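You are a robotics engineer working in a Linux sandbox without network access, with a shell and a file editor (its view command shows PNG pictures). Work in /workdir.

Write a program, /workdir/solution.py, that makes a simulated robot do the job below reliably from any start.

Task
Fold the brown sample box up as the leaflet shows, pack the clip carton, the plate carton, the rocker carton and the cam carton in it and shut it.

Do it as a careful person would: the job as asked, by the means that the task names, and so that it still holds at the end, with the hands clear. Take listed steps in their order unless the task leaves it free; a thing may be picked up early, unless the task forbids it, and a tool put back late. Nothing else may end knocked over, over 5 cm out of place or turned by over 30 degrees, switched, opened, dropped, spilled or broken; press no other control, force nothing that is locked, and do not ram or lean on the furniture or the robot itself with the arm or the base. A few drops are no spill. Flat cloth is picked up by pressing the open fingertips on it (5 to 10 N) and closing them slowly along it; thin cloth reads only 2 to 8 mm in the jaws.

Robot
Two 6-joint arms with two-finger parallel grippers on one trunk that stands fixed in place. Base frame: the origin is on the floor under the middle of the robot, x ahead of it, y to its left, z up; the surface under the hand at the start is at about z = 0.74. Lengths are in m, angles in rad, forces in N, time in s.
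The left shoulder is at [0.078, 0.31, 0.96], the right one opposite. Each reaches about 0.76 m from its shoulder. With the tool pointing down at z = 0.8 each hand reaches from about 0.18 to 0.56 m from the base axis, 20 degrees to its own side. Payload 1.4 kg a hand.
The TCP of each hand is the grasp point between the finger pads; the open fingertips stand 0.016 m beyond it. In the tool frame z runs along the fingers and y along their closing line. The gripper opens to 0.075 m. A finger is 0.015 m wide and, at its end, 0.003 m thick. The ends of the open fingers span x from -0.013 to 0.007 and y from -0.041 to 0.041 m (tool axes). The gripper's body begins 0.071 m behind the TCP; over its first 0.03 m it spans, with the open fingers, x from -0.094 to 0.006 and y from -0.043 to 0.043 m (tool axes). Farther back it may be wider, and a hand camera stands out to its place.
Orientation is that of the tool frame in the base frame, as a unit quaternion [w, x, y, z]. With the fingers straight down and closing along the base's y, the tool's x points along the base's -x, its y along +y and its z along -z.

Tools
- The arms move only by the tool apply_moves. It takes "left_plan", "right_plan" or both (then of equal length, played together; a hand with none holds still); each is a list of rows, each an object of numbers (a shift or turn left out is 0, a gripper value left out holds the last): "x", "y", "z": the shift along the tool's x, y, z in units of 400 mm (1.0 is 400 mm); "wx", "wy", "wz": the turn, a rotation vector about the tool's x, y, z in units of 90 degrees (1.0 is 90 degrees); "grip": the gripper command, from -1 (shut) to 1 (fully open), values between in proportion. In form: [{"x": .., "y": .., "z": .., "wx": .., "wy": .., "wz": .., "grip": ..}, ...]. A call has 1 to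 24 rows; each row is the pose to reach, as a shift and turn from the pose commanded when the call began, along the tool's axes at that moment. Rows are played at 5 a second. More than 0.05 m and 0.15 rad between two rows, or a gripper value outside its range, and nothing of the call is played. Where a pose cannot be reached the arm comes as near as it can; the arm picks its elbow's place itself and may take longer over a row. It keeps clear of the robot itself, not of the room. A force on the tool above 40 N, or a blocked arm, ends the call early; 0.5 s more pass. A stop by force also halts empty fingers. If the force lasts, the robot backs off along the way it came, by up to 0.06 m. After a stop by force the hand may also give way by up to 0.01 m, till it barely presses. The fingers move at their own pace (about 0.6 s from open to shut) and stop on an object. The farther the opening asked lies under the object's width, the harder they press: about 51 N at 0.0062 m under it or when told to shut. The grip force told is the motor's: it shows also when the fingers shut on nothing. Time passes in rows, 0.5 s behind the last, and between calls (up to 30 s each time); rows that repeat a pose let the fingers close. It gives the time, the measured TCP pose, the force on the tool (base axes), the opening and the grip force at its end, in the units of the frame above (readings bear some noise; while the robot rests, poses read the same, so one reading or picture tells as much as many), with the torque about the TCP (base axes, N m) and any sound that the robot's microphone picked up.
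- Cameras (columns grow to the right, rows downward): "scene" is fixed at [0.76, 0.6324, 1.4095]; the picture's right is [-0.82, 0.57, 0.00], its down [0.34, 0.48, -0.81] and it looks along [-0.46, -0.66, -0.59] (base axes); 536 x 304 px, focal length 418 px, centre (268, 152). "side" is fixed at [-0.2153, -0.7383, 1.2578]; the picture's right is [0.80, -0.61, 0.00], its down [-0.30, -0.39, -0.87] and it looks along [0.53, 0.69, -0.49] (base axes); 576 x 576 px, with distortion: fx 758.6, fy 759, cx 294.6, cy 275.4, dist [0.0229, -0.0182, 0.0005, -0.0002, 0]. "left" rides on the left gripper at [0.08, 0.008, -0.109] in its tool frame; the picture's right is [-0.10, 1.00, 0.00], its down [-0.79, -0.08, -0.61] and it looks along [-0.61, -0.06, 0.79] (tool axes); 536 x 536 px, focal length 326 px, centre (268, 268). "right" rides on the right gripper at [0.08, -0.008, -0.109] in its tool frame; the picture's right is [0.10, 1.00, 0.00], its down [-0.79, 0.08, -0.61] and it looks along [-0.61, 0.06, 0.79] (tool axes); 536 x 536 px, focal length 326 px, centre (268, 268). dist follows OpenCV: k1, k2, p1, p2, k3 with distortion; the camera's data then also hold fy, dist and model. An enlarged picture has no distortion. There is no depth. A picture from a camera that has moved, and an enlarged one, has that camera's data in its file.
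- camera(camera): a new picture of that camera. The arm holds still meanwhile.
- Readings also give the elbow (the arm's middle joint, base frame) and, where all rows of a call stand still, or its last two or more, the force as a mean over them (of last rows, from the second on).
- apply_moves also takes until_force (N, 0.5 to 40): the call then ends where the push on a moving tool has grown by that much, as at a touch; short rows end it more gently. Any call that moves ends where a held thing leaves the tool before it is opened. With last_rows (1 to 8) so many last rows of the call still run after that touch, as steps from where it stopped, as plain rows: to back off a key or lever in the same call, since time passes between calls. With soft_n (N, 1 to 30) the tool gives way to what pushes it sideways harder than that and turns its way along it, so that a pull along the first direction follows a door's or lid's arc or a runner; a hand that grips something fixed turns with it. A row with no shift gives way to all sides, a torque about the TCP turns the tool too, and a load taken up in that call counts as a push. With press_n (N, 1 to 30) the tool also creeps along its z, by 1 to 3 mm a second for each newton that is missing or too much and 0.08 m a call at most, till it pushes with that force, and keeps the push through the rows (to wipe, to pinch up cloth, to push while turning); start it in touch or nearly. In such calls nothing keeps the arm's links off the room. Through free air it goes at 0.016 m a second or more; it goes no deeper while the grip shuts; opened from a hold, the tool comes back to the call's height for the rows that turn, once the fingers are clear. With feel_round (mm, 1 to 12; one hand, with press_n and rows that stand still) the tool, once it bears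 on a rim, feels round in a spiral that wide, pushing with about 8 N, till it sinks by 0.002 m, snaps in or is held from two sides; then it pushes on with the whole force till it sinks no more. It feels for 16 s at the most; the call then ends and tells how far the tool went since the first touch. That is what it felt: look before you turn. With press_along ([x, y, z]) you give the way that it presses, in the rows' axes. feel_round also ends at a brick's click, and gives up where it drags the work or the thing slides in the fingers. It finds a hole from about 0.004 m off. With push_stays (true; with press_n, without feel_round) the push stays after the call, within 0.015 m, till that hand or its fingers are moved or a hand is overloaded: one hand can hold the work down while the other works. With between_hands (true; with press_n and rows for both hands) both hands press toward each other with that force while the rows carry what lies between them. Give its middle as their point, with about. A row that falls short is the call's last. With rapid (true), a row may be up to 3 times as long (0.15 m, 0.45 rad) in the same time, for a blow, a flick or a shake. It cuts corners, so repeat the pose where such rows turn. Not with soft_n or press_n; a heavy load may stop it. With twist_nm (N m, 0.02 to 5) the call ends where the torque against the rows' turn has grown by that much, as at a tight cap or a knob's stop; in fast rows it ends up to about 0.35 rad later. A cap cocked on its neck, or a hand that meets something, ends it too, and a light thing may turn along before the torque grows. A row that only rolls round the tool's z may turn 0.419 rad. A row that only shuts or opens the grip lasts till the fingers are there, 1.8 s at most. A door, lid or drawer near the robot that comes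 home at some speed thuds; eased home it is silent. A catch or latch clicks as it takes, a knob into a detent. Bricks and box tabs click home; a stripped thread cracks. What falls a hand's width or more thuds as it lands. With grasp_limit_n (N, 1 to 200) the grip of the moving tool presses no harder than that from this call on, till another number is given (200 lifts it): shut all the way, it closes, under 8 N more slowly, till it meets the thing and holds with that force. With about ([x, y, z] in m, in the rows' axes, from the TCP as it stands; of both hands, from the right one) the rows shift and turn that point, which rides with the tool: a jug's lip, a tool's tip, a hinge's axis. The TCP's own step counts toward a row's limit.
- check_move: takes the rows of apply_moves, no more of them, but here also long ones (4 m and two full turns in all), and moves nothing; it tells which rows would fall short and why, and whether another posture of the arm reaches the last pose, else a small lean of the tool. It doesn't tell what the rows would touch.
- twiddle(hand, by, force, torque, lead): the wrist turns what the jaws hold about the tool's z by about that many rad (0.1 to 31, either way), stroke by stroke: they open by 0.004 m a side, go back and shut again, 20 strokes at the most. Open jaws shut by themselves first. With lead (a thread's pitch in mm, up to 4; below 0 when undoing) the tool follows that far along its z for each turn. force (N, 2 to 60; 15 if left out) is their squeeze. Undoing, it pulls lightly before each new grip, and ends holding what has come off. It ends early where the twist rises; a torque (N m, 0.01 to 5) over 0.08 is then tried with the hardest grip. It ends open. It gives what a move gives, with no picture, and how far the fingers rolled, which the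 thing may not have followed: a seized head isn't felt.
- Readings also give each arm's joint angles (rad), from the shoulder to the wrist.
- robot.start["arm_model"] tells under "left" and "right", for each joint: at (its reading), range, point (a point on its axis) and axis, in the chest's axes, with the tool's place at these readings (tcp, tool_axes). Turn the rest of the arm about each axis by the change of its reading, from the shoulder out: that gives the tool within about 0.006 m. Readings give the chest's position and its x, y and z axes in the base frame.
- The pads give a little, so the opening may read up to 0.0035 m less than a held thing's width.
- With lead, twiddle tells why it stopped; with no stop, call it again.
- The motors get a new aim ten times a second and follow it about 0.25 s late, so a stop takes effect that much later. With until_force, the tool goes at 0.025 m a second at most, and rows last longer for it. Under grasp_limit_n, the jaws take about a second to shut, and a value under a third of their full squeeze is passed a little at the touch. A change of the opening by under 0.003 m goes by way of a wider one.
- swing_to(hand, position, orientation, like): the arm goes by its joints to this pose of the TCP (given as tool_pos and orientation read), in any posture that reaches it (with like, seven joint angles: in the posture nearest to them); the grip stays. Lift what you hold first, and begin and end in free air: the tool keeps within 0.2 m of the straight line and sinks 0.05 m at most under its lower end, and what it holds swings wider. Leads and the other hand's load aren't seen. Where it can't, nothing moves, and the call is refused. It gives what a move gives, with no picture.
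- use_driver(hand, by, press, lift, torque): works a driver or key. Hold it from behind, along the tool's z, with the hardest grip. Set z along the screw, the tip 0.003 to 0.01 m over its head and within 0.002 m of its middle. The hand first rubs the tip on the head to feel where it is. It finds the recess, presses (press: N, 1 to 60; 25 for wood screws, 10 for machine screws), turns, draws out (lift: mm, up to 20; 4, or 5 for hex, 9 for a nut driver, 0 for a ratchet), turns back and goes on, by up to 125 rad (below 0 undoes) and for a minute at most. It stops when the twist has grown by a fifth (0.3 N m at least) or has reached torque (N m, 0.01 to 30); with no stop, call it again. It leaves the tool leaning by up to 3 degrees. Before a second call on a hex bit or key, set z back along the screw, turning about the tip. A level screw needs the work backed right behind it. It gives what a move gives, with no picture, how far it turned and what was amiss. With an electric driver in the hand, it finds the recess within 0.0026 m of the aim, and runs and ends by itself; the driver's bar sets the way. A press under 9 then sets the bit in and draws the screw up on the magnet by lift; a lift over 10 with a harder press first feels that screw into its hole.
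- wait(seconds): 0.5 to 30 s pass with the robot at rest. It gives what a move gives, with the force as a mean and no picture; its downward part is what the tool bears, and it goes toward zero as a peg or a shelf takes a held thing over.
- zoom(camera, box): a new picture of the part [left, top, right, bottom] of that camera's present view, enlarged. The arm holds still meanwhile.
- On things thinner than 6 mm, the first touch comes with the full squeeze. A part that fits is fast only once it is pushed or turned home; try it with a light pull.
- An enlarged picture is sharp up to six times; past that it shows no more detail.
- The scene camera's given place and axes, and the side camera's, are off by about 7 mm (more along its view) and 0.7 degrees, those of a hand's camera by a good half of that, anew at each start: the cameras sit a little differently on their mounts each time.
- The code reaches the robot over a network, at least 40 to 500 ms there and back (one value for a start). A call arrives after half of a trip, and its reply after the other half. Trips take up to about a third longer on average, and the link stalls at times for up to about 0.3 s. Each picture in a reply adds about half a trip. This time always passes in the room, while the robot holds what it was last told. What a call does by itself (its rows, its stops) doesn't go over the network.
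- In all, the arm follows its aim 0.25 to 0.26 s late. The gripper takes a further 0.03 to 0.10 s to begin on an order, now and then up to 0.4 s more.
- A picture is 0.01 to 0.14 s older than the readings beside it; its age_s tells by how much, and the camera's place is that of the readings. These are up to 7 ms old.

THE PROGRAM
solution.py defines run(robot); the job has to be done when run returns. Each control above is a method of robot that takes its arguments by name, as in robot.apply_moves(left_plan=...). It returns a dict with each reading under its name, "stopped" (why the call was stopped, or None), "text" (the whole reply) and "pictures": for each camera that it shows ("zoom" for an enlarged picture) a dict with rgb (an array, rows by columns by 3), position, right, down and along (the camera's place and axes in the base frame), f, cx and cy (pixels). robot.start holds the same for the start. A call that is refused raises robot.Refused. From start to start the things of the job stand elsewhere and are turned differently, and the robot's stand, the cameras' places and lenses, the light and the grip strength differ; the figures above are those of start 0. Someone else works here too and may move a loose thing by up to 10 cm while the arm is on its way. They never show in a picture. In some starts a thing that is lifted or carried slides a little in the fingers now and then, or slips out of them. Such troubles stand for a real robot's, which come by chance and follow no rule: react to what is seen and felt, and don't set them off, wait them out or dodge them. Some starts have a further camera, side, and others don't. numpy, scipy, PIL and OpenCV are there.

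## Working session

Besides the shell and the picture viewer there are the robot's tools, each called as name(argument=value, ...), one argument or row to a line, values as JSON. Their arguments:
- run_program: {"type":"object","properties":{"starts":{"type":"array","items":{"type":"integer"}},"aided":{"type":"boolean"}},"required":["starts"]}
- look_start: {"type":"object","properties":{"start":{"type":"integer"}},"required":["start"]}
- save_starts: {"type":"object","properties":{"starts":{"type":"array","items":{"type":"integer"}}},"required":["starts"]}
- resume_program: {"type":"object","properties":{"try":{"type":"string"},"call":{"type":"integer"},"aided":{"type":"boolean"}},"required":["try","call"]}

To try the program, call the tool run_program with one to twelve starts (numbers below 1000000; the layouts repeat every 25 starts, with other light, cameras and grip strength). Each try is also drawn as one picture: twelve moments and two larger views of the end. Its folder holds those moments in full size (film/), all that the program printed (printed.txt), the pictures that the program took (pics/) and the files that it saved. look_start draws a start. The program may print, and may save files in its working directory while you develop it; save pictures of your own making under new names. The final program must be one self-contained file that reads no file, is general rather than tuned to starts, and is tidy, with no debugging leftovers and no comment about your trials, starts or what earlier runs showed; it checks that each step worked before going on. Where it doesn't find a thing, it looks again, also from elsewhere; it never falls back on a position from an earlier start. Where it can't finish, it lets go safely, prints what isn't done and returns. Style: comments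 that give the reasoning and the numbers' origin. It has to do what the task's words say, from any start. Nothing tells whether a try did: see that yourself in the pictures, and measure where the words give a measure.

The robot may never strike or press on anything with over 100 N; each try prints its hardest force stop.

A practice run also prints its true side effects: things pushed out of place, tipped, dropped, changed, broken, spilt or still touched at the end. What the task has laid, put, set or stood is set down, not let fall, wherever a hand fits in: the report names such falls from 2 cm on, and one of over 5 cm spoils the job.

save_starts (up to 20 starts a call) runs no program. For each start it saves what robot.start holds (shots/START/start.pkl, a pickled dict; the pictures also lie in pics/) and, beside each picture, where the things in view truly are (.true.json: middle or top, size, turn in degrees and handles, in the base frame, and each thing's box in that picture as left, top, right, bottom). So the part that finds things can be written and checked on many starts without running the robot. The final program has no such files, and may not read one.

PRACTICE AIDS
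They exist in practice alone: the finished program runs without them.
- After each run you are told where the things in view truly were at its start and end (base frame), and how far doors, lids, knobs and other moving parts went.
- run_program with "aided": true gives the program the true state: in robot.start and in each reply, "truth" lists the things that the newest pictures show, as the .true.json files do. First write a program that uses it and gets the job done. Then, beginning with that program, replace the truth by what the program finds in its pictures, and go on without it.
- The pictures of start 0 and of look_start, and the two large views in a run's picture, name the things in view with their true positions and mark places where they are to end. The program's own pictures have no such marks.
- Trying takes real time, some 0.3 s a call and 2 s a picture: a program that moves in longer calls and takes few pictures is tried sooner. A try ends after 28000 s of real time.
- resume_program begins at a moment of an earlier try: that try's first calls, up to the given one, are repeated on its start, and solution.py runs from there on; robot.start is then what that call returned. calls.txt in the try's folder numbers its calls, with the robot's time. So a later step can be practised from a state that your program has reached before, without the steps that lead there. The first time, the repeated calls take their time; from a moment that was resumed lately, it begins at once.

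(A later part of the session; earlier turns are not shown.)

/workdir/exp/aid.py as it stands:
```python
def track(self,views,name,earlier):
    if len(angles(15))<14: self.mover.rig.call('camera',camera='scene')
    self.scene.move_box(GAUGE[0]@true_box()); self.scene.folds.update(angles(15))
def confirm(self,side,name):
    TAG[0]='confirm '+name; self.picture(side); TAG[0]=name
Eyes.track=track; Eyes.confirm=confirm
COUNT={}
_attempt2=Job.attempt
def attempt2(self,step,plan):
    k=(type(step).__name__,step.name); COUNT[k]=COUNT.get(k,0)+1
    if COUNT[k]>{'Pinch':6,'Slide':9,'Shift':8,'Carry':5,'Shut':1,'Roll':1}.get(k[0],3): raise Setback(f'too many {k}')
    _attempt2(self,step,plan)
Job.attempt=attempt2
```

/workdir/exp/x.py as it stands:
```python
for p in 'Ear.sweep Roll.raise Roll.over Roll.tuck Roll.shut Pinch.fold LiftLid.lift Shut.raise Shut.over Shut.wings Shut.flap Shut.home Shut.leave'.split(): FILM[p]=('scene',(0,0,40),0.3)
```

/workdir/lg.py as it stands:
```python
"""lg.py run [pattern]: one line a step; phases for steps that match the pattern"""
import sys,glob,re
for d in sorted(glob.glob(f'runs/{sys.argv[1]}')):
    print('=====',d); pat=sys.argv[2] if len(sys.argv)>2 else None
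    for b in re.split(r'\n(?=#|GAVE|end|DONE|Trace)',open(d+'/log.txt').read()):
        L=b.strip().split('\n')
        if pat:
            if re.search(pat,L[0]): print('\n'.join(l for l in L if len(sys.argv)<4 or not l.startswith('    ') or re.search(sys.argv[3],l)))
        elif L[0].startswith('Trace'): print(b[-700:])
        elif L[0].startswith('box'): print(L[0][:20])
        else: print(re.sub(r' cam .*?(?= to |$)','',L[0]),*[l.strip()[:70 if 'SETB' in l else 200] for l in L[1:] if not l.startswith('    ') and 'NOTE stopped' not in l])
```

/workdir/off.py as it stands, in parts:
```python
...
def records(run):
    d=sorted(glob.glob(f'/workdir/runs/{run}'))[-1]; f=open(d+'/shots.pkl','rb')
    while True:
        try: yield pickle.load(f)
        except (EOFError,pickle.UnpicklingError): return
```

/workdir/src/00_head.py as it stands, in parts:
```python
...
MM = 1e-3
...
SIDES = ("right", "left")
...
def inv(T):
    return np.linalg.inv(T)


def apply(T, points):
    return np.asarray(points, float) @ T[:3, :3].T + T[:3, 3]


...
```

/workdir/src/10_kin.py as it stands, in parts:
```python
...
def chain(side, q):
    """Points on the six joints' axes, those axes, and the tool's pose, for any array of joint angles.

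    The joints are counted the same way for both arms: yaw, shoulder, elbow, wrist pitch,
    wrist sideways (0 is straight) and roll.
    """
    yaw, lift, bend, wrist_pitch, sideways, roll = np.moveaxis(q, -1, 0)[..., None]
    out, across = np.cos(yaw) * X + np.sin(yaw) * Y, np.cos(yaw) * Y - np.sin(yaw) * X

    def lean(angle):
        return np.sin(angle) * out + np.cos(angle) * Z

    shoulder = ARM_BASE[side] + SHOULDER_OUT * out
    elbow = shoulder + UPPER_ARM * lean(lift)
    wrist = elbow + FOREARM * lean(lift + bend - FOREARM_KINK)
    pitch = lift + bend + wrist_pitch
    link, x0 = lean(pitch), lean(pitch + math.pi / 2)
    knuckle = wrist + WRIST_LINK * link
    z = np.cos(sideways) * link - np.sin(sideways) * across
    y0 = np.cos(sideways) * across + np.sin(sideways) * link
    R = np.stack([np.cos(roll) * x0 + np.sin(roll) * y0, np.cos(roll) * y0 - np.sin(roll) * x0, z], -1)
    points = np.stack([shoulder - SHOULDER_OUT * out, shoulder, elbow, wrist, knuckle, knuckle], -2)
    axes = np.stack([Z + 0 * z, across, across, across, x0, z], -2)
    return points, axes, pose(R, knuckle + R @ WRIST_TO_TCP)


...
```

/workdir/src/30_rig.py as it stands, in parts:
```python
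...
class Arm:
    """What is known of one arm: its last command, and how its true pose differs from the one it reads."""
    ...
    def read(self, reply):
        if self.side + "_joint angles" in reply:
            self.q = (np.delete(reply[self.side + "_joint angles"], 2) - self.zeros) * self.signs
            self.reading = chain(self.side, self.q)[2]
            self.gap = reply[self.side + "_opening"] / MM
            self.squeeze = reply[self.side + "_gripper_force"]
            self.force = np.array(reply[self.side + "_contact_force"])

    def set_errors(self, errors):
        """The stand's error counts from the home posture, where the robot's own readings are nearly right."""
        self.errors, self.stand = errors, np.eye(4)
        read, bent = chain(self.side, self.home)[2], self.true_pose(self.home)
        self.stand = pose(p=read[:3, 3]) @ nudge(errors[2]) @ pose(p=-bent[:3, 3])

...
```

```bash
cd /workdir && cat > tr.py <<'E'
"""tr.py run first last [side]: fingertip places (box frame) by call"""
from off import *
import re,json
run,a,b=sys.argv[1],int(sys.argv[2]),int(sys.argv[3]); S={}
for r in records(run):
    if r['kind']=='start': arms={h:Arm(h,r['start']) for h in SIDES}
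    if r['kind']=='cal': [arms[h].set_errors(r['errors'][h]) for h in SIDES]
    if r.get('call',1e9)<=a: S=r
    if r.get('call',0)>a: break
for blk in re.split(r'\n(?=\d+ [a-z_]+ )',open(f'runs/{run}/texts.txt').read()):
    n=int(blk.split()[0])
    if a<=n<=b and 'joint angles' in blk:
        d={l.split(':')[0]:json.loads(l.split(':')[1]) for l in blk.split('\n') if l.startswith(('left_','right_'))}; o=[]
        for h in (sys.argv[4:] or SIDES):
            A=arms[h]; A.read(d); T=inv(S['box'])@A.pose
            o.append(f"{h[0]} {(apply(T,(0,0,.016))/MM).round().astype(int)} g{A.gap:.0f} sq{A.squeeze:.0f} F{(inv(S['box'])[:3,:3]@A.force).round().astype(int)}")
        print(n,blk.split()[1][:5],*[re.sub(' +',' ',x) for x in o],*[l for l in blk.split('\n') if 'heard' in l])
E
python3 tr.py 058_start22 540 552; python3 tr.py 058_start12 452 462;  python3 lg.py '058_start22' 'Carry|#383' | cut -c1-150; python3 lg.py '058_start12' 'Shift|Lift' | cut -c1-150
```

```text
540 apply r [ -5 -19 -3] g4 sq0 F[-1 1 19] l [-43 73 23] g9 sq24 F[1 0 3]
541 apply r [ 3 -31 91] g5 sq0 F[-1 0 -1] l [-44 73 24] g9 sq24 F[0 1 3]
542 swing r [ 140 -147 290] g5 sq0 F[-1 -1 0] l [-44 72 24] g9 sq24 F[0 0 2]
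543 swing r [ 168 -125 298] g5 sq0 F[-1 0 -1] l [-43 72 24] g9 sq24 F[1 0 3]
544 swing r [59 71 94] g5 sq0 F[-3 -4 0] l [-43 72 24] g9 sq24 F[2 0 2]
545 apply r [61 74 63] g5 sq0 F[1 1 1] l [-43 72 24] g9 sq24 F[0 1 2]
546 apply r [57 65 37] g5 sq0 F[-2 -1 24] l [-43 71 24] g9 sq24 F[1 0 0]
547 apply r [57 65 37] g5 sq0 F[ 0 0 25] l [-43 71 24] g9 sq24 F[0 1 2]
548 apply r [57 65 37] g5 sq0 F[ 0 1 25] l [-43 72 23] g9 sq12 F[1 0 2]
549 apply r [61 69 92] g5 sq0 F[-1 0 0] l [-43 72 23] g9 sq12 F[0 0 3]
550 swing r [ 169 -122 304] g5 sq0 F[3 1 2] l [-43 72 23] g9 sq11 F[0 0 1]
551 swing r [ 146 -190 274] g5 sq0 F[3 3 2] l [-43 72 23] g9 sq12 F[0 0 2]
552 swing r [ -11 -177 201] g5 sq0 F[2 2 1] l [-43 72 23] g9 sq11 F[0 0 3]
452 apply r [ 9 -43 92] g5 sq0 F[ 0 0 -1] l [-43 72 23] g9 sq22 F[0 0 3]
453 swing r [ 46 -173 290] g5 sq0 F[1 0 1] l [-42 73 23] g9 sq20 F[ 1 -1 4]
454 swing r [63 71 99] g5 sq0 F[-6 -4 0] l [-43 71 23] g9 sq21 F[ 1 -1 2]
455 apply r [63 72 63] g5 sq0 F[1 1 1] l [-43 71 23] g9 sq21 F[1 0 4]
456 apply r [59 69 43] g5 sq0 F[ 0 0 26] l [-43 71 23] g9 sq21 F[ 2 -1 0]
457 apply r [57 67 39] g5 sq0 F[-2 -1 27] l [-43 71 23] g9 sq21 F[2 0 1]
458 apply r [58 66 39] g5 sq0 F[ 0 -2 26] l [-43 71 22] g10 sq9 F[2 0 2] heard: click, click
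459 apply r [61 71 92] g5 sq0 F[4 3 0] l [-43 71 22] g10 sq9 F[ 0 -1 2]
460 swing r [ 62 71 146] g5 sq0 F[-1 -1 0] l [-43 71 22] g10 sq9 F[-1 -1 2]
461 swing r [ -48 -203 253] g5 sq0 F[3 1 2] l [-43 71 22] g10 sq10 F[0 0 3]
462 swing r [ -47 -201 205] g5 sq0 F[2 1 2] l [-43 71 22] g10 sq10 F[0 0 2]
===== runs/058_start22
#62 Carry rocker l33 cam -151 lean 15>-151 x27 | to 500,240,0
    down: err 1,0,5 gap 62/62 sq 0 F 0,1,0 
    grip: err 0,1,1 gap 41/42 sq 23 F 2,0,1 
    lift: err -3,0,-6 gap 41/42 sq 23 F -1,0,-2 
    lower: err -3,0,3 gap 41/42 sq 22 F -2,-1,4 
    open: err -2,1,0 gap 49/49 sq 0 F -1,-1,1 
    leave: err -3,1,-5 gap 49/49 sq 0 F 4,2,0 
  => 497,245,0 {}
#74 Carry cam l29 cam -131 lean 0>-180 x-86 | to 440,180,0
    down: err 2,1,4 gap 62/62 sq 0 F 0,0,0 
    grip: err 2,1,2 gap 41/42 sq 24 F 1,-1,1 
    lift: err -1,0,-4 gap 41/42 sq 24 F 0,0,-1 
    lower: err 0,2,2 gap 41/42 sq 24 F -2,0,4 
    open: err 0,1,2 gap 49/49 sq 0 F -2,0,2 
    leave: err -2,0,-4 gap 49/49 sq 0 F 0,0,0 
  => 438,180,-1 {}
#191 Carry plate l19 cam -166 lean 15>-166 x-17 | to 580,340,0
    down: err 1,1,4 gap 62/62 sq 0 F 0,0,0 
    grip: err 1,1,1 gap 43/42 sq 20 F 0,1,0 
    lift: err -3,-1,-7 gap 43/42 sq 25 F -1,0,-1 
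    lower: err -3,-2,1 gap 43/42 sq 24 F -4,-3,2 
    open: err -2,-1,2 gap 49/49 sq 0 F -1,-1,0 
    leave: err 0,0,-5 gap 49/49 sq 0 F 4,5,0 
  => 576,342,7 {}
#203 Carry rocker l23 cam -139 lean 30>-139 x-112 | to 580,260,0
    down: err 2,1,3 gap 62/62 sq 0 F -2,-1,2 
    grip: err 2,1,2 gap 41/42 sq 22 F -1,-1,1 
    lift: err -1,-1,-5 gap 41/42 sq 22 F -1,-1,-2 
    lower: err 1,0,16 gap 41/42 sq 22 F -3,-3,9 
    open: err 2,1,11 gap 49/49 sq 0 F 0,-1,2 
    leave: err -2,-3,-6 gap 49/49 sq 0 F -4,-2,0 
  => 592,255,-6 {}
#237 Carry cam l11 cam 116 lean 45>116 x-43 | to 240,-300,0
    down: err 3,2,4 gap 74/74 sq 0 F -1,-1,1 
    grip: err 2,1,2 gap 0/54 sq 19 F -1,0,0 
    lift: err -2,0,-3 gap 0/54 sq 18 F -1,-1,-1 
  SETBACK lift the cam is not in the jaws
  => 452,267,-18 {}
#383 Ear Rback ear r20 cam -178 lean 20>-45 x-138 | cam 87 lean 29>101 x-80 
    down: err 1,1,3 gap 5/4 sq 0 F 0,-1,1 
    sweep: err -10,-36,11 gap 5/4 sq 0 F 4,-8,8 {Lback ear: 96, Rback ear: 58}
  NOTE heard: thud
    leave: err -3,0,-2 gap 5/4 sq 0 F 0,-1,-2 
  => 413,99,-17 {Rback ear: 30}
===== runs/058_start12
#470 Shift box r36 cam 180 lean 0>-180 x0 | to 320,30,30
    down: err 1,0,4 gap 32/32 sq 0 F 3,3,0 
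    grip: err 0,0,1 gap 9/10 sq 21 F -2,0,0 
    leave: err -1,-1,-4 gap 32/32 sq 0 F 3,2,-1 
  => 322,32,30 {}
#560 Shift box r36 cam 180 lean 0>-180 x0 | to 320,30,30
    down: err 2,1,4 gap 33/32 sq 0 F 2,0,1 
    grip: err 1,1,1 gap 9/10 sq 17 F 0,0,-1 
    leave: err -1,-1,-5 gap 32/32 sq 0 F -2,-1,0 
  => 319,32,31 {wall top: 75, inner wall: 104}
#657 Shift box r28 cam 180 lean 0>-180 x0 | to 320,30,30
    down: err 0,1,4 gap 32/32 sq 0 F 1,-1,1 
    grip: err 0,0,2 gap 9/10 sq 22 F 0,1,0 
    leave: err -2,1,-5 gap 32/32 sq 0 F 0,0,-2 
  => 318,32,30 {}
#731 LiftLid back wall r30 cam 90 lean 0>-180 x-72 | cam 42 lean 32>60 x31 
    down: err 2,1,2 gap 45/45 sq 0 F 0,0,1 
    grip: err 0,0,0 gap 2/3 sq 14 F -1,1,0 
    lift: err 0,-15,-3 gap 3/3 sq 12 F -2,-4,-4 {lid: -8, lid flap: 63, Rlid wing: 89}
    lower: err 1,2,4 gap 3/3 sq 13 F 2,0,2 
    open: err 1,3,4 gap 45/45 sq 0 F 0,0,1 
    leave: err -1,0,-3 gap 45/45 sq 0 F -2,1,-2 
  => 311,44,30 {back wall: 20}
#752 Shift box r30 cam 180 lean 0>-180 x0 | to 320,30,30
    down: err 2,-1,5 gap 32/32 sq 0 F 0,1,1 
    grip: err 1,-1,1 gap 9/10 sq 17 F 1,0,1 
    leave: err -2,-1,-5 gap 32/32 sq 0 F 0,0,0 
  => 323,8,34 {front wall: 52, wall top: 43, inner wall: 66, back wall: 27, Lside: 79, Lfront ear: 85, Rside: 80, Rfront ear: 85}
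```

```bash
cd /workdir && wc -l src/*.py exp/dev.py exp/aid.py exp/x.py && ls runs | tail -12 && cat mk.sh
```

```text
   110 src/00_head.py
   112 src/10_kin.py
   105 src/20_box.py
   187 src/30_rig.py
   180 src/40_plan.py
   466 src/50_steps.py
   316 src/60_sight.py
   150 src/65_scene.py
   336 src/70_job.py
    83 exp/dev.py
    13 exp/aid.py
     1 exp/x.py
  2059 total
055_start11
055_start22
055_start5
055_start6
056_start11
057_start11
058_start11
058_start12
058_start22
058_start5
058_start6
058_start9
#!/bin/bash
cat "$@" > /workdir/solution.py && python3 -m py_compile /workdir/solution.py
```

```bash
cd /workdir && cat src/00_head.py src/10_kin.py src/20_box.py src/30_rig.py
```

```text
import contextlib
import functools
import itertools
import math
from collections import namedtuple

import cv2
import numpy as np
from scipy import ndimage, optimize
from scipy.spatial.distance import cdist
from scipy.spatial.transform import Rotation

MM = 1e-3
DEG = math.pi / 180
X, Y, Z = np.eye(3)
SIDES = ("right", "left")
OTHER = {"left": "right", "right": "left"}
TABLE = 0.74


class Setback(Exception):
    """A step did not go as planned; it may be tried again after a new look."""


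# ---------------------------------------------------------------- poses (4 x 4 matrices)

def sin(degrees):
    return math.sin(degrees * DEG)


def cos(degrees):
    return math.cos(degrees * DEG)


def unit(v):
    v = np.asarray(v, float)
    return v / np.maximum(np.linalg.norm(v, axis=-1, keepdims=True), 1e-12)


def heading(degrees):
    return np.array([cos(degrees), sin(degrees), 0.0])


def bearing(v):
    return math.atan2(v[1], v[0]) / DEG


def rot(vector):
    """Rotation matrix of a rotation vector."""
    return cv2.Rodrigues(np.asarray(vector, float))[0]


def rotvec(R):
    return Rotation.from_matrix(R).as_rotvec()


def pose(R=np.eye(3), p=(0, 0, 0)):
    T = np.zeros(np.shape(R)[:-2] + (4, 4))
    T[..., :3, :3], T[..., :3, 3], T[..., 3, 3] = R, p, 1
    return T


def nudge(v):
    """The pose of six numbers: a rotation vector and a shift."""
    return pose(rot(v[:3]), v[3:])


def on_table(x, y, yaw):
    return pose(rot(Z * yaw * DEG), (x, y, TABLE))


def place_of(T):
    return np.array([T[0, 3], T[1, 3], bearing(T[:, 0])])


def turned(point, vector):
    """A turn about an axis through a point."""
    R = rot(vector)
    return pose(R, point - R @ point)


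def inv(T):
    return np.linalg.inv(T)


def apply(T, points):
    return np.asarray(points, float) @ T[:3, :3].T + T[:3, 3]


def blend(A, B, t):
    """The pose a fraction t of the way from A to B."""
    turn = rotvec(A[:3, :3].T @ B[:3, :3])
    return pose(A[:3, :3] @ rot(t * turn), A[:3, 3] + t * (B[:3, 3] - A[:3, 3]))


def apart(A, B):
    """Distance and angle between two poses."""
    c = (np.trace(A[:3, :3].T @ B[:3, :3]) - 1) / 2
    return np.linalg.norm(A[:3, 3] - B[:3, 3]), math.acos(min(1.0, max(-1.0, c)))


def wrap(degrees, period=360):
    return (degrees + period / 2) % period - period / 2


def block_distance(points, low, high):
    """How far points lie outside an axis-parallel block."""
    return np.linalg.norm(np.maximum(np.maximum(low - points, points - high), 0), axis=-1)


# ---------------------------------------------------------------- the arms' geometry

# Link sizes, worked out from robot.start["arm_model"]; both arms are built alike.
SHOULDER_OUT, UPPER_ARM, WRIST_LINK = 0.02, 0.264, 0.074
FOREARM, FOREARM_KINK = math.hypot(0.245, 0.06), math.atan2(0.06, 0.245)
WRIST_TO_TCP = np.array([0.044, 0.0, 0.1663])
ARM_BASE = {"left": np.array([0.06, 0.3, 0.96]), "right": np.array([0.06, -0.3, 0.96])}
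JOINT_LOW = np.array([-2.583, -1.536, 0.035, -1.536, -1.536, -2.059])
JOINT_HIGH = np.array([2.583, 2.059, 3.054, 1.536, 1.536, 2.059])
STIFFNESS = np.array([80.0, 80.0, 80.0, 10.0, 10.0, 10.0])  # N m per rad that a joint is pushed off its aim
FULL_GAP, TIP = 75.0, 16.0  # mm: the widest opening, and the fingertips beyond the TCP

# The hand as balls, in mm of the tool frame. A finger is a triangular plate: its edge on the camera's
# side (+x) is straight, the other one slopes, and it thickens on the outside. Rows: x, z, radius.
FINGER_BALLS = np.array([(6, 14, 2), (-7, 14, 2), (5, 0, 3), (-19, 0, 3), (3, -15, 5), (-13, -16, 5), (-30, -17, 5),
                         (0, -31, 8), (-21, -33, 8), (-43, -36, 8), (-4, -56, 15), (-30, -56, 15), (-56, -58, 14),
                         (-82, -66, 13)]) * MM
# Rows: x, y, z, radius. The rail plate, the motor with its plug, the knuckle, the camera and its stalk.
BODY_BALLS = np.array([(-14, 24, -80, 25), (-14, -24, -80, 25), (-74, 24, -80, 25), (-74, -24, -80, 25),
                       (-44, 0, -105, 34), (-44, 0, -138, 34), (-85, 0, -108, 18), (-44, 0, -170, 45),
                       (83, 0, -125, 25), (45, 0, -130, 15), (10, 0, -136, 15)]) * MM
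# The wrist with its outstanding motor, the forearm, the elbow and the upper arm.
ARM_RADII = np.array([42, 42, 50, 42, 40, 42, 48, 55, 42, 42]) * MM
RADII = np.r_[FINGER_BALLS[:, 2], FINGER_BALLS[:, 2], BODY_BALLS[:, 3], ARM_RADII]
FINGERS, BEHIND_FINGERS, ALL_BALLS = slice(0, 2 * len(FINGER_BALLS)), slice(2 * len(FINGER_BALLS), None), slice(None)


def dot(a, b):
    return (a * b).sum(-1)


def chain(side, q):
    """Points on the six joints' axes, those axes, and the tool's pose, for any array of joint angles.

    The joints are counted the same way for both arms: yaw, shoulder, elbow, wrist pitch,
    wrist sideways (0 is straight) and roll.
    """
    yaw, lift, bend, wrist_pitch, sideways, roll = np.moveaxis(q, -1, 0)[..., None]
    out, across = np.cos(yaw) * X + np.sin(yaw) * Y, np.cos(yaw) * Y - np.sin(yaw) * X

    def lean(angle):
        return np.sin(angle) * out + np.cos(angle) * Z

    shoulder = ARM_BASE[side] + SHOULDER_OUT * out
    elbow = shoulder + UPPER_ARM * lean(lift)
    wrist = elbow + FOREARM * lean(lift + bend - FOREARM_KINK)
    pitch = lift + bend + wrist_pitch
    link, x0 = lean(pitch), lean(pitch + math.pi / 2)
    knuckle = wrist + WRIST_LINK * link
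    z = np.cos(sideways) * link - np.sin(sideways) * across
    y0 = np.cos(sideways) * across + np.sin(sideways) * link
    R = np.stack([np.cos(roll) * x0 + np.sin(roll) * y0, np.cos(roll) * y0 - np.sin(roll) * x0, z], -1)
    points = np.stack([shoulder - SHOULDER_OUT * out, shoulder, elbow, wrist, knuckle, knuckle], -2)
    axes = np.stack([Z + 0 * z, across, across, across, x0, z], -2)
    return points, axes, pose(R, knuckle + R @ WRIST_TO_TCP)


def joints_for(side, T):
    """Joint angles for tool poses (elbow up)."""
    R = T[..., :3, :3]
    knuckle = T[..., :3, 3] - R @ WRIST_TO_TCP - ARM_BASE[side]
    out = unit(knuckle * (1, 1, 0))
    across, z = np.cross(Z, out), R[..., 2]
    sideways = np.arcsin(np.clip(-dot(z, across), -1, 1))
    pitch = np.arctan2(dot(z, out), z[..., 2]) % (2 * math.pi)
    x0 = np.cos(pitch)[..., None] * out - np.sin(pitch)[..., None] * Z
    roll = np.arctan2(-dot(R[..., 1], x0), dot(R[..., 0], x0))
    r = dot(knuckle, out) - SHOULDER_OUT - WRIST_LINK * np.sin(pitch)
    h = knuckle[..., 2] - WRIST_LINK * np.cos(pitch)
    bend = np.arccos(np.clip((r * r + h * h - UPPER_ARM ** 2 - FOREARM ** 2) / (2 * UPPER_ARM * FOREARM), -1, 1))
    lift = np.arctan2(r, h) - np.arctan2(FOREARM * np.sin(bend), UPPER_ARM + FOREARM * np.cos(bend))
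    bend = bend + FOREARM_KINK
    return np.stack([np.arctan2(out[..., 1], out[..., 0]), lift, bend, pitch - lift - bend, sideways, roll], -1)


def joint_room(q):
    """The least room to a limit in rad. An elbow within 0.2 rad of straight counts as at its limit."""
    return np.minimum(np.minimum(q - JOINT_LOW, JOINT_HIGH - q).min(-1), (q[..., 2] - FOREARM_KINK - 0.2) / 2)


def wind_up(side, q, force, at):
    """How far the soft joints must be aimed past q for the hand to push with a force at a point."""
    points, axes, _ = chain(side, q)
    return dot(np.cross(axes, at[..., None, :] - points), force[..., None, :]) / STIFFNESS


def weight_torques(side, q):
    """What the arm's own weight loads each joint with (link masses in kg, usual for arms of this size)."""
    points, axes, T = chain(side, q)
    middles = (points[..., 1:5, :] + points[..., 2:6, :]) / 2
    centres = [*np.moveaxis(middles, -2, 0), T[..., :3, :] @ (-0.035, 0, -0.095, 1)]
    return sum(-9.81 * mass * np.cross(axes, centre[..., None, :] - points)[..., 2] * (np.arange(6) < borne_by)
               for mass, centre, borne_by in zip((1.47, 0.98, 0.47, 0.4, 0.7), centres, range(2, 7)))


def balls(side, q, gap):
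    """Centres of the balls (see RADII) that stand for an arm; gap is the jaws' opening in mm."""
    points, axes, T = chain(side, q)
    x, z, r = FINGER_BALLS.T
    local = np.vstack([np.c_[x, r, z], np.c_[x, -r, z], BODY_BALLS[:, :3]])
    slide = np.r_[np.ones(len(r)), -np.ones(len(r)), np.zeros(len(BODY_BALLS))][:, None] * Y
    local = local + np.asarray(gap)[..., None, None] * MM / 2 * slide
    hand = local @ np.swapaxes(T[..., :3, :3], -1, -2) + T[..., None, :3, 3]
    _, shoulder, elbow, wrist, knuckle, _ = np.moveaxis(points, -2, 0)
    straight = unit(elbow - wrist)
    forearm = math.cos(FOREARM_KINK) * straight + math.sin(FOREARM_KINK) * np.cross(axes[..., 1, :], straight)
    links = [knuckle - 0.072 * axes[..., 4, :], (wrist + knuckle) / 2 - 0.01 * axes[..., 4, :]]
    links += [wrist + length * forearm for length in (0, 0.055, 0.11, 0.16, 0.21)]
    links += [elbow + t * (shoulder - elbow) for t in (0, 0.25, 0.5)]
    return np.concatenate([hand, np.stack(links, -2)], -2)


# ---------------------------------------------------------------- the box

# The blank as measured in the hand cameras' pictures, in mm. Its frame lies on the table under the middle
# of the base, with y toward the front wall and x toward the left side. A panel has a parent, the direction
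# in which it leads away from its crease, where the crease and its far edge lie in that direction, and an outline.
Panel = namedtuple("Panel", "parent out crease edge outline")
CARD = 3.0
HALF_BASE, WALL, LID = 76.5, 45.0, 143.0


def make_panels():
    def both_halves(*half):
        return np.array(half + tuple((-x, y) for x, y in half[::-1]))

    panels = {
        "base": Panel(None, Y, 0, 0, both_halves((76.5, -76.5), (76.5, 76.5))),
        "front wall": Panel("base", Y, 76.5, 121.5, both_halves((76.5, 76.5), (78, 82), (78, 121.5))),
        "wall top": Panel("front wall", Y, 121.5, 128.5, both_halves((73.2, 121.5), (73.2, 128.5))),
        "inner wall": Panel("wall top", Y, 128.5, 170.5, both_halves(
            (73.2, 128.5), (70.5, 170.5), (59, 170.5), (57, 173.5), (27, 173.5), (25, 170.5))),
        "back wall": Panel("base", -Y, 76.5, 121.5, both_halves((76.5, -121.5), (76.5, -76.5))),
        "lid": Panel("back wall", -Y, 121.5, 264.5, both_halves((72.3, -264.5), (72.3, -121.5))),
        "lid flap": Panel("lid", -Y, 264.5, 301, both_halves((55.7, -301), (67.3, -264.5))),
    }
    for name, s in (("left", 1), ("right", -1)):
        def mirrored(*corners):
            return (np.array(corners) * (s, 1))[::s]

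        side = name + " side"
        panels[side] = Panel("base", s * X, 76.5, 121.5, mirrored(
            (76.5, -73.5), (121.5, -73.5), (121.5, 73.5), (76.5, 73.5)))
        panels[name + " front ear"] = Panel(side, Y, 73.5, 131.5, mirrored(
            (79.6, 73.5), (119.5, 73.5), (119.5, 110.6), (110, 131.5), (79.6, 131.5)))
        panels[name + " back ear"] = Panel(side, -Y, 73.5, 125, mirrored(
            (79.6, -73.5), (79.6, -125), (110, -125), (119.5, -105.5), (119.5, -73.5)))
        panels[name + " lid wing"] = Panel("lid", s * X, 72.3, 109.3, mirrored(
            (72.3, -257.3), (109.3, -243.3), (109.3, -168.5), (102, -155.5), (94, -142), (87.7, -134.8),
            (80.5, -129.7), (72.3, -128)))
    return panels


PANELS = make_panels()
FLAT = dict.fromkeys(PANELS, 0.0)


def is_locked(folds):
    return folds["front wall"] > 80 and folds["wall top"] + folds["inner wall"] > 160


def panel_poses(folds):
    """For each panel, the pose that takes it from the flat blank to where these fold angles put it."""
    poses = {None: np.eye(4)}
    for name, panel in PANELS.items():
        hinge = (panel.out * panel.crease + Z * CARD / 2) * MM
        axis = np.array([panel.out[1], -panel.out[0], 0])
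        poses[name] = poses[panel.parent] @ turned(hinge, axis * folds[name] * DEG)
    del poses[None]
    return poses


def box_distance(points, folds):
    """How far points in the box frame lie from the panels that stand up."""
    distance = np.full(points.shape[:-1], 1.0)
    for name, T in panel_poses(folds).items():
        if T[2, 2] < cos(8):
            outline = PANELS[name].outline
            low, high = np.r_[outline.min(0), 0] * MM, np.r_[outline.max(0), CARD] * MM
            distance = np.minimum(distance, block_distance(apply(inv(T), points), low, high))
    return distance


def slab(outline, low, high):
    """The corners (m) of a plate with this outline (mm), first its lower face and then its upper one."""
    return np.array([np.c_[outline, np.full(len(outline), z)] for z in (low, high)]) * MM


SLABS = {name: slab(panel.outline, 0, CARD) for name, panel in PANELS.items()}


def edge_points(corners):
    """Points about 5 mm apart along a slab's edges, each with a second one a little farther along its edge."""
    pairs = []
    for a, b in zip(corners.reshape(-1, 3), np.roll(corners, -1, 1).reshape(-1, 3)):
        n = int(np.linalg.norm(b - a) / 0.005)
        pairs += [a + (i + 0.5) / n * (b - a) + np.outer((0, MM), unit(b - a)) for i in range(n)]
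    return np.array(pairs)


EDGES = {name: edge_points(corners) for name, corners in SLABS.items()}


def folded(box, folds, points=SLABS):
    """Each panel's corners, or other points of it, as they lie in the room."""
    return [apply(box @ T, points[name].reshape(-1, 3)) for name, T in panel_poses(folds).items()]


CARTON = np.array([54.0, 42.0, 20.0])
SLOTS = ((-32, -32), (32, -32), (32, 22), (-32, 22))  # they leave room for the fingers, the wings and the flap
CARTON_CORNERS = slab(np.array([(1, 1), (1, -1), (-1, -1), (-1, 1)]) * CARTON[:2] / 2, 0, CARTON[2]).reshape(-1, 3)


def carton_distance(centres, radii, carton):
    return block_distance(apply(inv(carton), centres), CARTON_CORNERS.min(0), CARTON_CORNERS.max(0)) - radii


# ---------------------------------------------------------------- driving the arms

# One pose of a motion: the tool's pose, the opening expected and the one asked for (mm), and the force
# that the hand is to push with (N) at a point of the tool.
Key = namedtuple("Key", "T gap grip force at")


def key(R, point, place, gap, grip=None, force=(0, 0, 0), at=None):
    """The tool turned by R, with its point (mm, tool frame) at a place (mm)."""
    T = pose(R, (np.asarray(place, float) - R @ point) * MM)
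    return Key(T, gap, gap if grip is None else grip, np.asarray(force, float),
               np.asarray(point if at is None else at, float) * MM)


def stacked(keys):
    """Many keys as one whose fields are arrays."""
    return Key(*map(np.array, zip(*keys)))


def raised(k, height):
    """A key lifted by so many mm, with no force."""
    return k._replace(T=pose(p=Z * height * MM) @ k.T, force=np.zeros(3))


def facing(camera_side, lean=0.0, toward=None):
    """Tool axes with the fingers down and the camera toward a bearing, the hand leaning toward another."""
    x = heading(camera_side)
    tipped = rot(np.cross(Z, heading(camera_side if toward is None else toward)) * lean * DEG)
    return tipped @ np.array([x, np.cross(-Z, x), -Z]).T


def foremost(points, direction):
    """The point that lies farthest in a direction, or the mean of those within a millimetre or so of it."""
    weights = np.exp(points @ direction - (points @ direction).max())
    return weights @ points / weights.sum()


def lowest_corner(R, gap):
    return foremost(np.array([(x, s * (gap / 2 + 1.5), TIP) for x in (-7, 7) for s in (-1, 1)]), -R[2])


def finger_points(R, gap, height):
    """Points along the fingers' outer edges (mm, tool frame), up to so far above their lowest one."""
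    back = np.arange(0, 60, 2)
    points = np.vstack([np.c_[x, s * (gap / 2 + 2 + 0.2 * back), TIP - back] for x in (7 + 0 * back, -8 - 0.78 * back) for s in (-1, 1)])
    return points[points @ R[2] < (points @ R[2]).min() + height]


# An arm's errors, in rad and m. Rows: the joints' offsets, their sag per N m of load, the pose of the arm's stand,
# and that of the camera's mount. This type of arm leans back by a degree, and its wrist's joints are the soft ones.
USUAL_ERRORS = np.array([[0] * 6, [0, 0.6, 0.4, 8, 15, 15], [0, -18, 0, 0, 0, -1], [0] * 6]) / 1000
ERROR_SPREAD = np.array([[6, 16, 16, 36, 30, 40], [1, 1, 2, 5, 15, 70], [8, 6, 4, 2, 2, 2.5], [7, 6, 6, 3, 3, 6]]) / 1000


class Arm:
    """What is known of one arm: its last command, and how its true pose differs from the one it reads."""

    def __init__(self, side, start):
        self.side = side
        # The readings count some of the left arm's joints the other way, and have a dummy in third place.
        self.signs = np.array((-1, 1, 1, 1, -1, -1) if side == "left" else (1,) * 6)
        self.zeros = np.array((0, 0, 0, 0, math.pi / 2, 0))
        self.home = joints_for(side, pose(facing(180), ARM_BASE[side] + (0.3, 0, -0.11)))
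        self.set_errors(USUAL_ERRORS)
        self.read(start)
        self.command, self.grip = self.reading, self.gap
        picture = start["pictures"][side]
        axes = rot(rotvec(np.array([picture["right"], picture["down"], picture["along"]]).T))
        self.mount = inv(self.reading) @ pose(axes, picture["position"])
        self.focal, self.centre = picture["f"], np.array([picture["cx"], picture["cy"]]) - 0.5

    def read(self, reply):
        if self.side + "_joint angles" in reply:
            self.q = (np.delete(reply[self.side + "_joint angles"], 2) - self.zeros) * self.signs
            self.reading = chain(self.side, self.q)[2]
            self.gap = reply[self.side + "_opening"] / MM
            self.squeeze = reply[self.side + "_gripper_force"]
            self.force = np.array(reply[self.side + "_contact_force"])

    def set_errors(self, errors):
        """The stand's error counts from the home posture, where the robot's own readings are nearly right."""
        self.errors, self.stand = errors, np.eye(4)
        read, bent = chain(self.side, self.home)[2], self.true_pose(self.home)
        self.stand = pose(p=read[:3, 3]) @ nudge(errors[2]) @ pose(p=-bent[:3, 3])

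    def true_pose(self, q):
        offset, sag = self.errors[:2]
        return self.stand @ chain(self.side, q + offset + sag * weight_torques(self.side, q))[2]

    def camera_pose(self, q):
        return self.true_pose(q) @ self.mount @ nudge(self.errors[3])

    def project(self, camera, points):
        """Pixels and depths of points, seen from one pose of the hand's camera or from each of many."""
        local = (points - camera[..., None, :3, 3]) @ camera[..., :3, :3]
        return self.centre + self.focal * local[..., :2] / np.maximum(local[..., 2:], 0.01), local[..., 2]

    @property
    def pose(self):
        return self.true_pose(self.q)

    @property
    def balls(self):
        return balls(self.side, joints_for(self.side, self.pose), self.gap)

    def aim(self, frame, k):
        """The joint angles to command so that the tool truly takes a key and pushes as it says."""
        offset, sag = self.errors[:2]
        T = inv(self.stand) @ frame @ k.T
        q = joints_for(self.side, T)
        push = wind_up(self.side, q, k.force @ frame[:3, :3].T, dot(T[..., :3, :3], k.at[..., None, :]) + T[..., :3, 3])
        return q - offset - sag * weight_torques(self.side, q) + push


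class Rig:
    """The robot's calls. Rows count from the commanded pose, so that pose is kept track of here."""

    def __init__(self, robot):
        self.robot = robot
        self.arms = {side: Arm(side, robot.start) for side in SIDES}
        self.text = ""

    def call(self, name, **arguments):
        try:
            reply = getattr(self.robot, name)(**arguments)
        except self.robot.Refused as refusal:
            raise Setback(f"{name} was refused: {refusal}") from None
        for arm in self.arms.values():
            arm.read(reply)
        self.text = reply["text"]
        return reply

    def check(self, sides, reply):
        if reply["stopped"] or "out of reach" in reply["text"]:
            for arm in map(self.arms.get, sides):
                arm.command, arm.grip = arm.reading, min(arm.grip, arm.gap)
            raise Setback(reply["stopped"] or "a hand fell short")

    def swing(self, side, q):
        """Go through free air by the joints. The pose is absolute, which also rights the tracked command."""
        arm, T = self.arms[side], chain(side, q)[2]
        x, y, z, w = Rotation.from_matrix(T[:3, :3]).as_quat().tolist()
        try:
            reply = self.call("swing_to", hand=side, position=T[:3, 3].tolist(), orientation=[w, x, y, z],
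                              like=np.insert(q * arm.signs + arm.zeros, 2, 0).tolist())
        except Setback:
            self.play({side: [(T, arm.grip) for T in chain(side, np.linspace(arm.q, q, 12)[1:])[2]]}, 30)
        else:
            arm.command = T
            self.check([side], reply)

    def play(self, targets, pace, **options):
        """Take one hand or both through commanded poses with their openings, at most pace mm a row."""
        def rows_needed(A, a, B, b):
            distance, angle = apart(A, B)
            return math.ceil(max(distance / MM / pace, angle / 0.12, abs(b - a) / pace / 2, 1))

        def row(arm, T, grip):
            D = inv(arm.command) @ T
            numbers = np.r_[D[:3, 3] / 0.4, rotvec(D[:3, :3]) / (90 * DEG), np.clip(2 * grip / FULL_GAP - 1, -1, 1)]
            return dict(zip(("x", "y", "z", "wx", "wy", "wz", "grip"), numbers.tolist()))

        arms, moments = [self.arms[side] for side in targets], []
        stops = [[(arm.command, arm.grip) for arm in arms], *zip(*targets.values())]
        for before, after in zip(stops, stops[1:]):
            legs = [(*a, *b) for a, b in zip(before, after)]
            n = max(rows_needed(*leg) for leg in legs)
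            moments += [[(blend(A, B, i / n), a + (b - a) * i / n) for A, a, B, b in legs] for i in range(1, n + 1)]
        for first in range(0, len(moments), 24):
            tracks = dict(zip(arms, zip(*moments[first:first + 24])))
            plans = {arm.side + "_plan": [row(arm, *stop) for stop in track] for arm, track in tracks.items()}
            reply = self.call("apply_moves", **plans, **options)
            for arm, track in tracks.items():
                arm.command, arm.grip = track[-1]
            self.check(targets, reply)

    def go(self, frame, keys, pace=25, **options):
        """Take each hand that is named through its keys."""
        targets = {side: [(chain(side, self.arms[side].aim(frame, k))[2], k.grip) for k in own] for side, own in keys.items()}
        self.play(targets, pace, **options)

    def set_grip(self, side, grip):
        arm = self.arms[side]
        if abs(arm.grip - grip) > 3:
            self.play({side: [(arm.command, grip)]}, 40)
```

```bash
cd /workdir && cat src/40_plan.py
```

```text
# ---------------------------------------------------------------- planning

BEAM = np.array([[-0.2, -0.45, 0.79], [0.16, 0.45, 0.865]])  # the crossbeam that the arms stand on
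ROOM_NEEDED, ROOM_WANTED = 0.006, 0.03
ROOM_PER_RAD = 0.2  # to weigh a joint's room to its limit against a distance

BULK = np.r_[0, 9, 10, 14, 23, 24, FINGERS.stop:len(RADII) - 1]  # the balls that matter between the arms

# One way to do a step: its keys by phase, and how much less it is liked (in m of room).
Way = namedtuple("Way", "phases dislike")
# What the other hand does meanwhile: its choice of ways to press, during which phases, the box's shape then,
# and the balls that must not meet the box.
Help = namedtuple("Help", "choice phases folds keeps_off", defaults=[ALL_BALLS])
Plan = namedtuple("Plan", "cost room side way helps")
NO_PLAN = Plan(np.inf, -1.0, None, None, [])
Rated = namedtuple("Rated", "ways cost room balls")


def outline_of(way):
    """A few keys that stand for the whole motion, each with the name of its phase."""
    return [(phase, keys[i]) for phase, keys in way.phases.items() for i in sorted({0, len(keys) // 2, len(keys) - 1})]


class Choice:
    """Ways to do the same thing, with the keys that outline them in one array."""

    def __init__(self, ways):
        self.ways, self.dislike = ways, np.array([way.dislike for way in ways])
        self.keys = stacked([stacked([k for _, k in outline_of(way)]) for way in ways])


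def between(a, b):
    """The least distance between two arms, for each row of poses of the first against all poses of the second."""
    a, b, radii = a[..., BULK, :], b[..., BULK, :].reshape(-1, 3), RADII[BULK]
    d = (cdist(a.reshape(-1, 3), b) - np.tile(radii, len(b) // len(radii))).min(1)
    return (d.reshape(a.shape[:-1]) - radii).reshape(len(a), -1).min(1)


def tightness(room):
    return np.maximum(ROOM_WANTED - room, 0) ** 2 / ROOM_WANTED + (room < ROOM_NEEDED) * 0.2


def pressing(R, point, place, press, dislike, coming_from=None):
    """The way to press down with the fingertips. The jaws stay ajar, or they would count as gripping."""
    down = key(R, point, place, 4, force=-press * Z)
    coming_from = Z / 2 - R[:, 2] if coming_from is None else coming_from
    above = down._replace(T=pose(p=coming_from * (65 - place[2] * 2 / 3) * MM) @ down.T, force=np.zeros(3))
    return Way({"above": [above], "down": [down]}, dislike)


@functools.lru_cache
def pins(spots, press=22, leans=(18, 32, 44)):
    """Ways to pin the blank at one of these spots. 22 N withstand 10 N sideways."""
    ways = []
    for camera_side in range(0, 360, 45):
        for lean, toward in [(0, 0), *itertools.product(leans, range(0, 360, 30))]:
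            R = facing(camera_side, lean, toward)
            ways += [pressing(R, lowest_corner(R, 4), spot, press, lean * 1e-4) for spot in spots]
    return Choice(ways)


class Planner:
    """Chooses among ways by the room that they leave to the joints' limits and to all that is in the way."""

    def __init__(self, arms, scene):
        self.arms, self.scene = arms, scene

    def static_room(self, side, centres):
        hand, r = centres[..., :-5, :], RADII[:-5]
        own = np.linalg.norm(hand[..., None, :] - centres[..., None, -2:, :], axis=-1).min(-1) - RADII[-1]
        stand = block_distance(hand, ARM_BASE[side] - 0.1 * Z, ARM_BASE[side] + 0.02 * Z) - 0.065
        room = np.minimum.reduce([own, stand, block_distance(hand, *BEAM), self.scene.ground.distance(hand)]) - r
        return np.minimum(room.min(-1), (hand[..., 2] - r - TABLE - 0.01)[..., BEHIND_FINGERS].min(-1))

    def rate(self, choice, side, step, box, folds, part):
        """Those ways that one hand can take. Only this part of its balls has to keep off the box."""
        arm, frames = self.arms[side], box @ step.moves
        T = frames[:, None] @ choice.keys.T[:, None]  # by way, frame and key
        q = joints_for(side, T)
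        limits = joint_room(q - arm.errors[0])
        fit = np.flatnonzero(limits.min((1, 2)) > 0)
        if not len(fit):
            return Rated([], [], [], [])
        T, keys = T[fit], Key(*(field[fit] for field in choice.keys))
        aims, gaps = np.stack([arm.aim(frame, keys) for frame in frames], 1), keys.gap[:, None]
        centres = balls(side, q[fit], gaps)
        boxes = frames if step.name == "box" else [box] * len(frames)
        local = np.stack([apply(inv(B), centres[:, i, :, part]) for i, B in enumerate(boxes)], 1)
        tips = centres[..., (0, len(FINGER_BALLS)), :]
        rooms = [ROOM_PER_RAD * np.minimum(limits[fit], joint_room(aims)),
                 self.static_room(side, centres),
                 # The robot holds back from itself by the commanded pose, so that one needs room too.
                 block_distance(balls(side, aims, gaps), *BEAM) - RADII - 0.005,
                 3 * (box_distance(local, folds) - RADII[part]),  # the box's place is known best
                 np.where(tips[..., 2] < TABLE + 0.012, self.scene.ground.on_table(tips) - 0.005, 1)]
        rooms = np.array([room.reshape(len(fit), -1).min(1) for room in rooms])
        cost = tightness(rooms).sum(0) + choice.dislike[fit]
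        for name, carton in self.scene.cartons.items():
            if name != step.name:
                cost += np.clip(0.006 - carton_distance(centres, RADII, carton).min((1, 2, 3)), 0, 0.015)
        order = [i for i in np.argsort(cost) if rooms[:, i].min() > 0]
        return Rated([choice.ways[i] for i in fit[order]], cost[order], rooms.min(0)[order], centres[order])

    def plan(self, step, box):
        """The best way to do a step if the box lies so, with the other hand's part in it."""
        best = NO_PLAN
        for side in SIDES:
            own = self.rate(step.choice, side, step, box, step.folds, step.keeps_off)
            helpers = [self.rate(h.choice, OTHER[side], step, box, h.folds, h.keeps_off) for h in step.helps if own.ways]
            if not all(rated.ways for rated in helpers):
                continue
            for way, cost, room, centres in zip(*own):
                if cost + sum(rated.cost[0] for rated in helpers) > best.cost - 0.001:
                    break
                chosen = []
                for h, rated in zip(step.helps, helpers):
                    meanwhile = [h.phases is None or phase in h.phases for phase, _ in outline_of(way)]
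                    gaps = np.min([between(rated.balls[:, i, -1], c[meanwhile]) for i, c in enumerate(centres)], 0) - 0.005
                    i = np.argmin(rated.cost + tightness(gaps))
                    cost, room = cost + rated.cost[i] + tightness(gaps[i]), min(room, rated.room[i], gaps[i])
                    chosen.append(rated.ways[i])
                if room > 0 and cost < best.cost:
                    best = Plan(cost, room, side, way, chosen)
        return best

    def free_room(self, side, q, gap, alone=False):
        """The room of an arm that is to touch nothing; alone, if the other arm will make way."""
        centres = balls(side, q, gap)
        box = box_distance(apply(inv(self.scene.box), centres), self.scene.folds) - RADII
        above = (centres[..., 2] - RADII).min(-1) - TABLE - 0.03
        room = np.minimum.reduce([self.static_room(side, centres), box.min(-1), above])
        return room if alone else np.minimum(room, between(centres, self.arms[OTHER[side]].balls))

    def rests(self, side):
        """Postures high above the table, from the middle to the arm's own side."""
        s = 1 if side == "left" else -1
        poses = [pose(facing(180 + s * turn, lean), ARM_BASE[side] + reach * heading(s * turn) + height * Z)
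                 for turn in (-35, -10, 15, 38, 60) for reach, height, lean in ((0.27, 0.0, 8), (0.36, 0.08, 25))]
        return joints_for(side, np.array(poses))

    def route(self, side, goal):
        """Postures to swing through to a goal: straight if that is clear, else by way of higher ones."""
        arm = self.arms[side]
        start = arm.q

        def shifted(q, shift):
            return joints_for(side, pose(p=shift) @ chain(side, q)[2])

        def room(*stops):
            if any(joint_room(q) < 0.02 for q in stops[1:-1]):
                return -1.0
            legs = [np.linspace(a, b, 3 + int(np.abs(b - a).max() / 0.15)) for a, b in zip(stops, stops[1:])]
            return self.free_room(side, np.vstack([stops[0]] + legs), arm.gap).min()

        def way_out(q):
            """Short straight moves from a tight place toward more room."""
            stops = [q]
            while len(stops) < 4 and room(stops[-1]) < 0.03:
                tries = [shifted(stops[-1], 0.04 * unit(v)) for v in itertools.product((-1, 0, 1), (-1, 0, 1), (0.3, 1.5))]
                tries = [q for q in tries if joint_room(q) > 0.02 and room(stops[-1], q) > room(stops[-1]) - 0.001]
                if not tries:
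                    break
                stops.append(max(tries, key=room))
            return stops

        enough = min(0.015, room(start) - 0.003, room(goal) - 0.003)
        for ends in (lambda q: [q], way_out):
            out, back = ends(start), ends(goal)[::-1]
            a, b = out[-1], back[0]
            middles = [[]]
            for height in (0.05, 0.1, 0.16):
                middles += [[shifted((a + b) / 2, height * Z)], [shifted(a, height * Z), shifted(b, height * Z)]]
            for rest in sorted(self.rests(side), key=lambda q: abs(2 * q[0] - a[0] - b[0])):
                middles += [[rest], [np.r_[rest[:5], a[5]], np.r_[rest[:5], b[5]]]]
            for middle in middles:
                if room(a, *middle, b) >= max(enough, min(0.015, room(a) - 0.003, room(b) - 0.003)):
                    return out[1:] + middle + back
        return None
```

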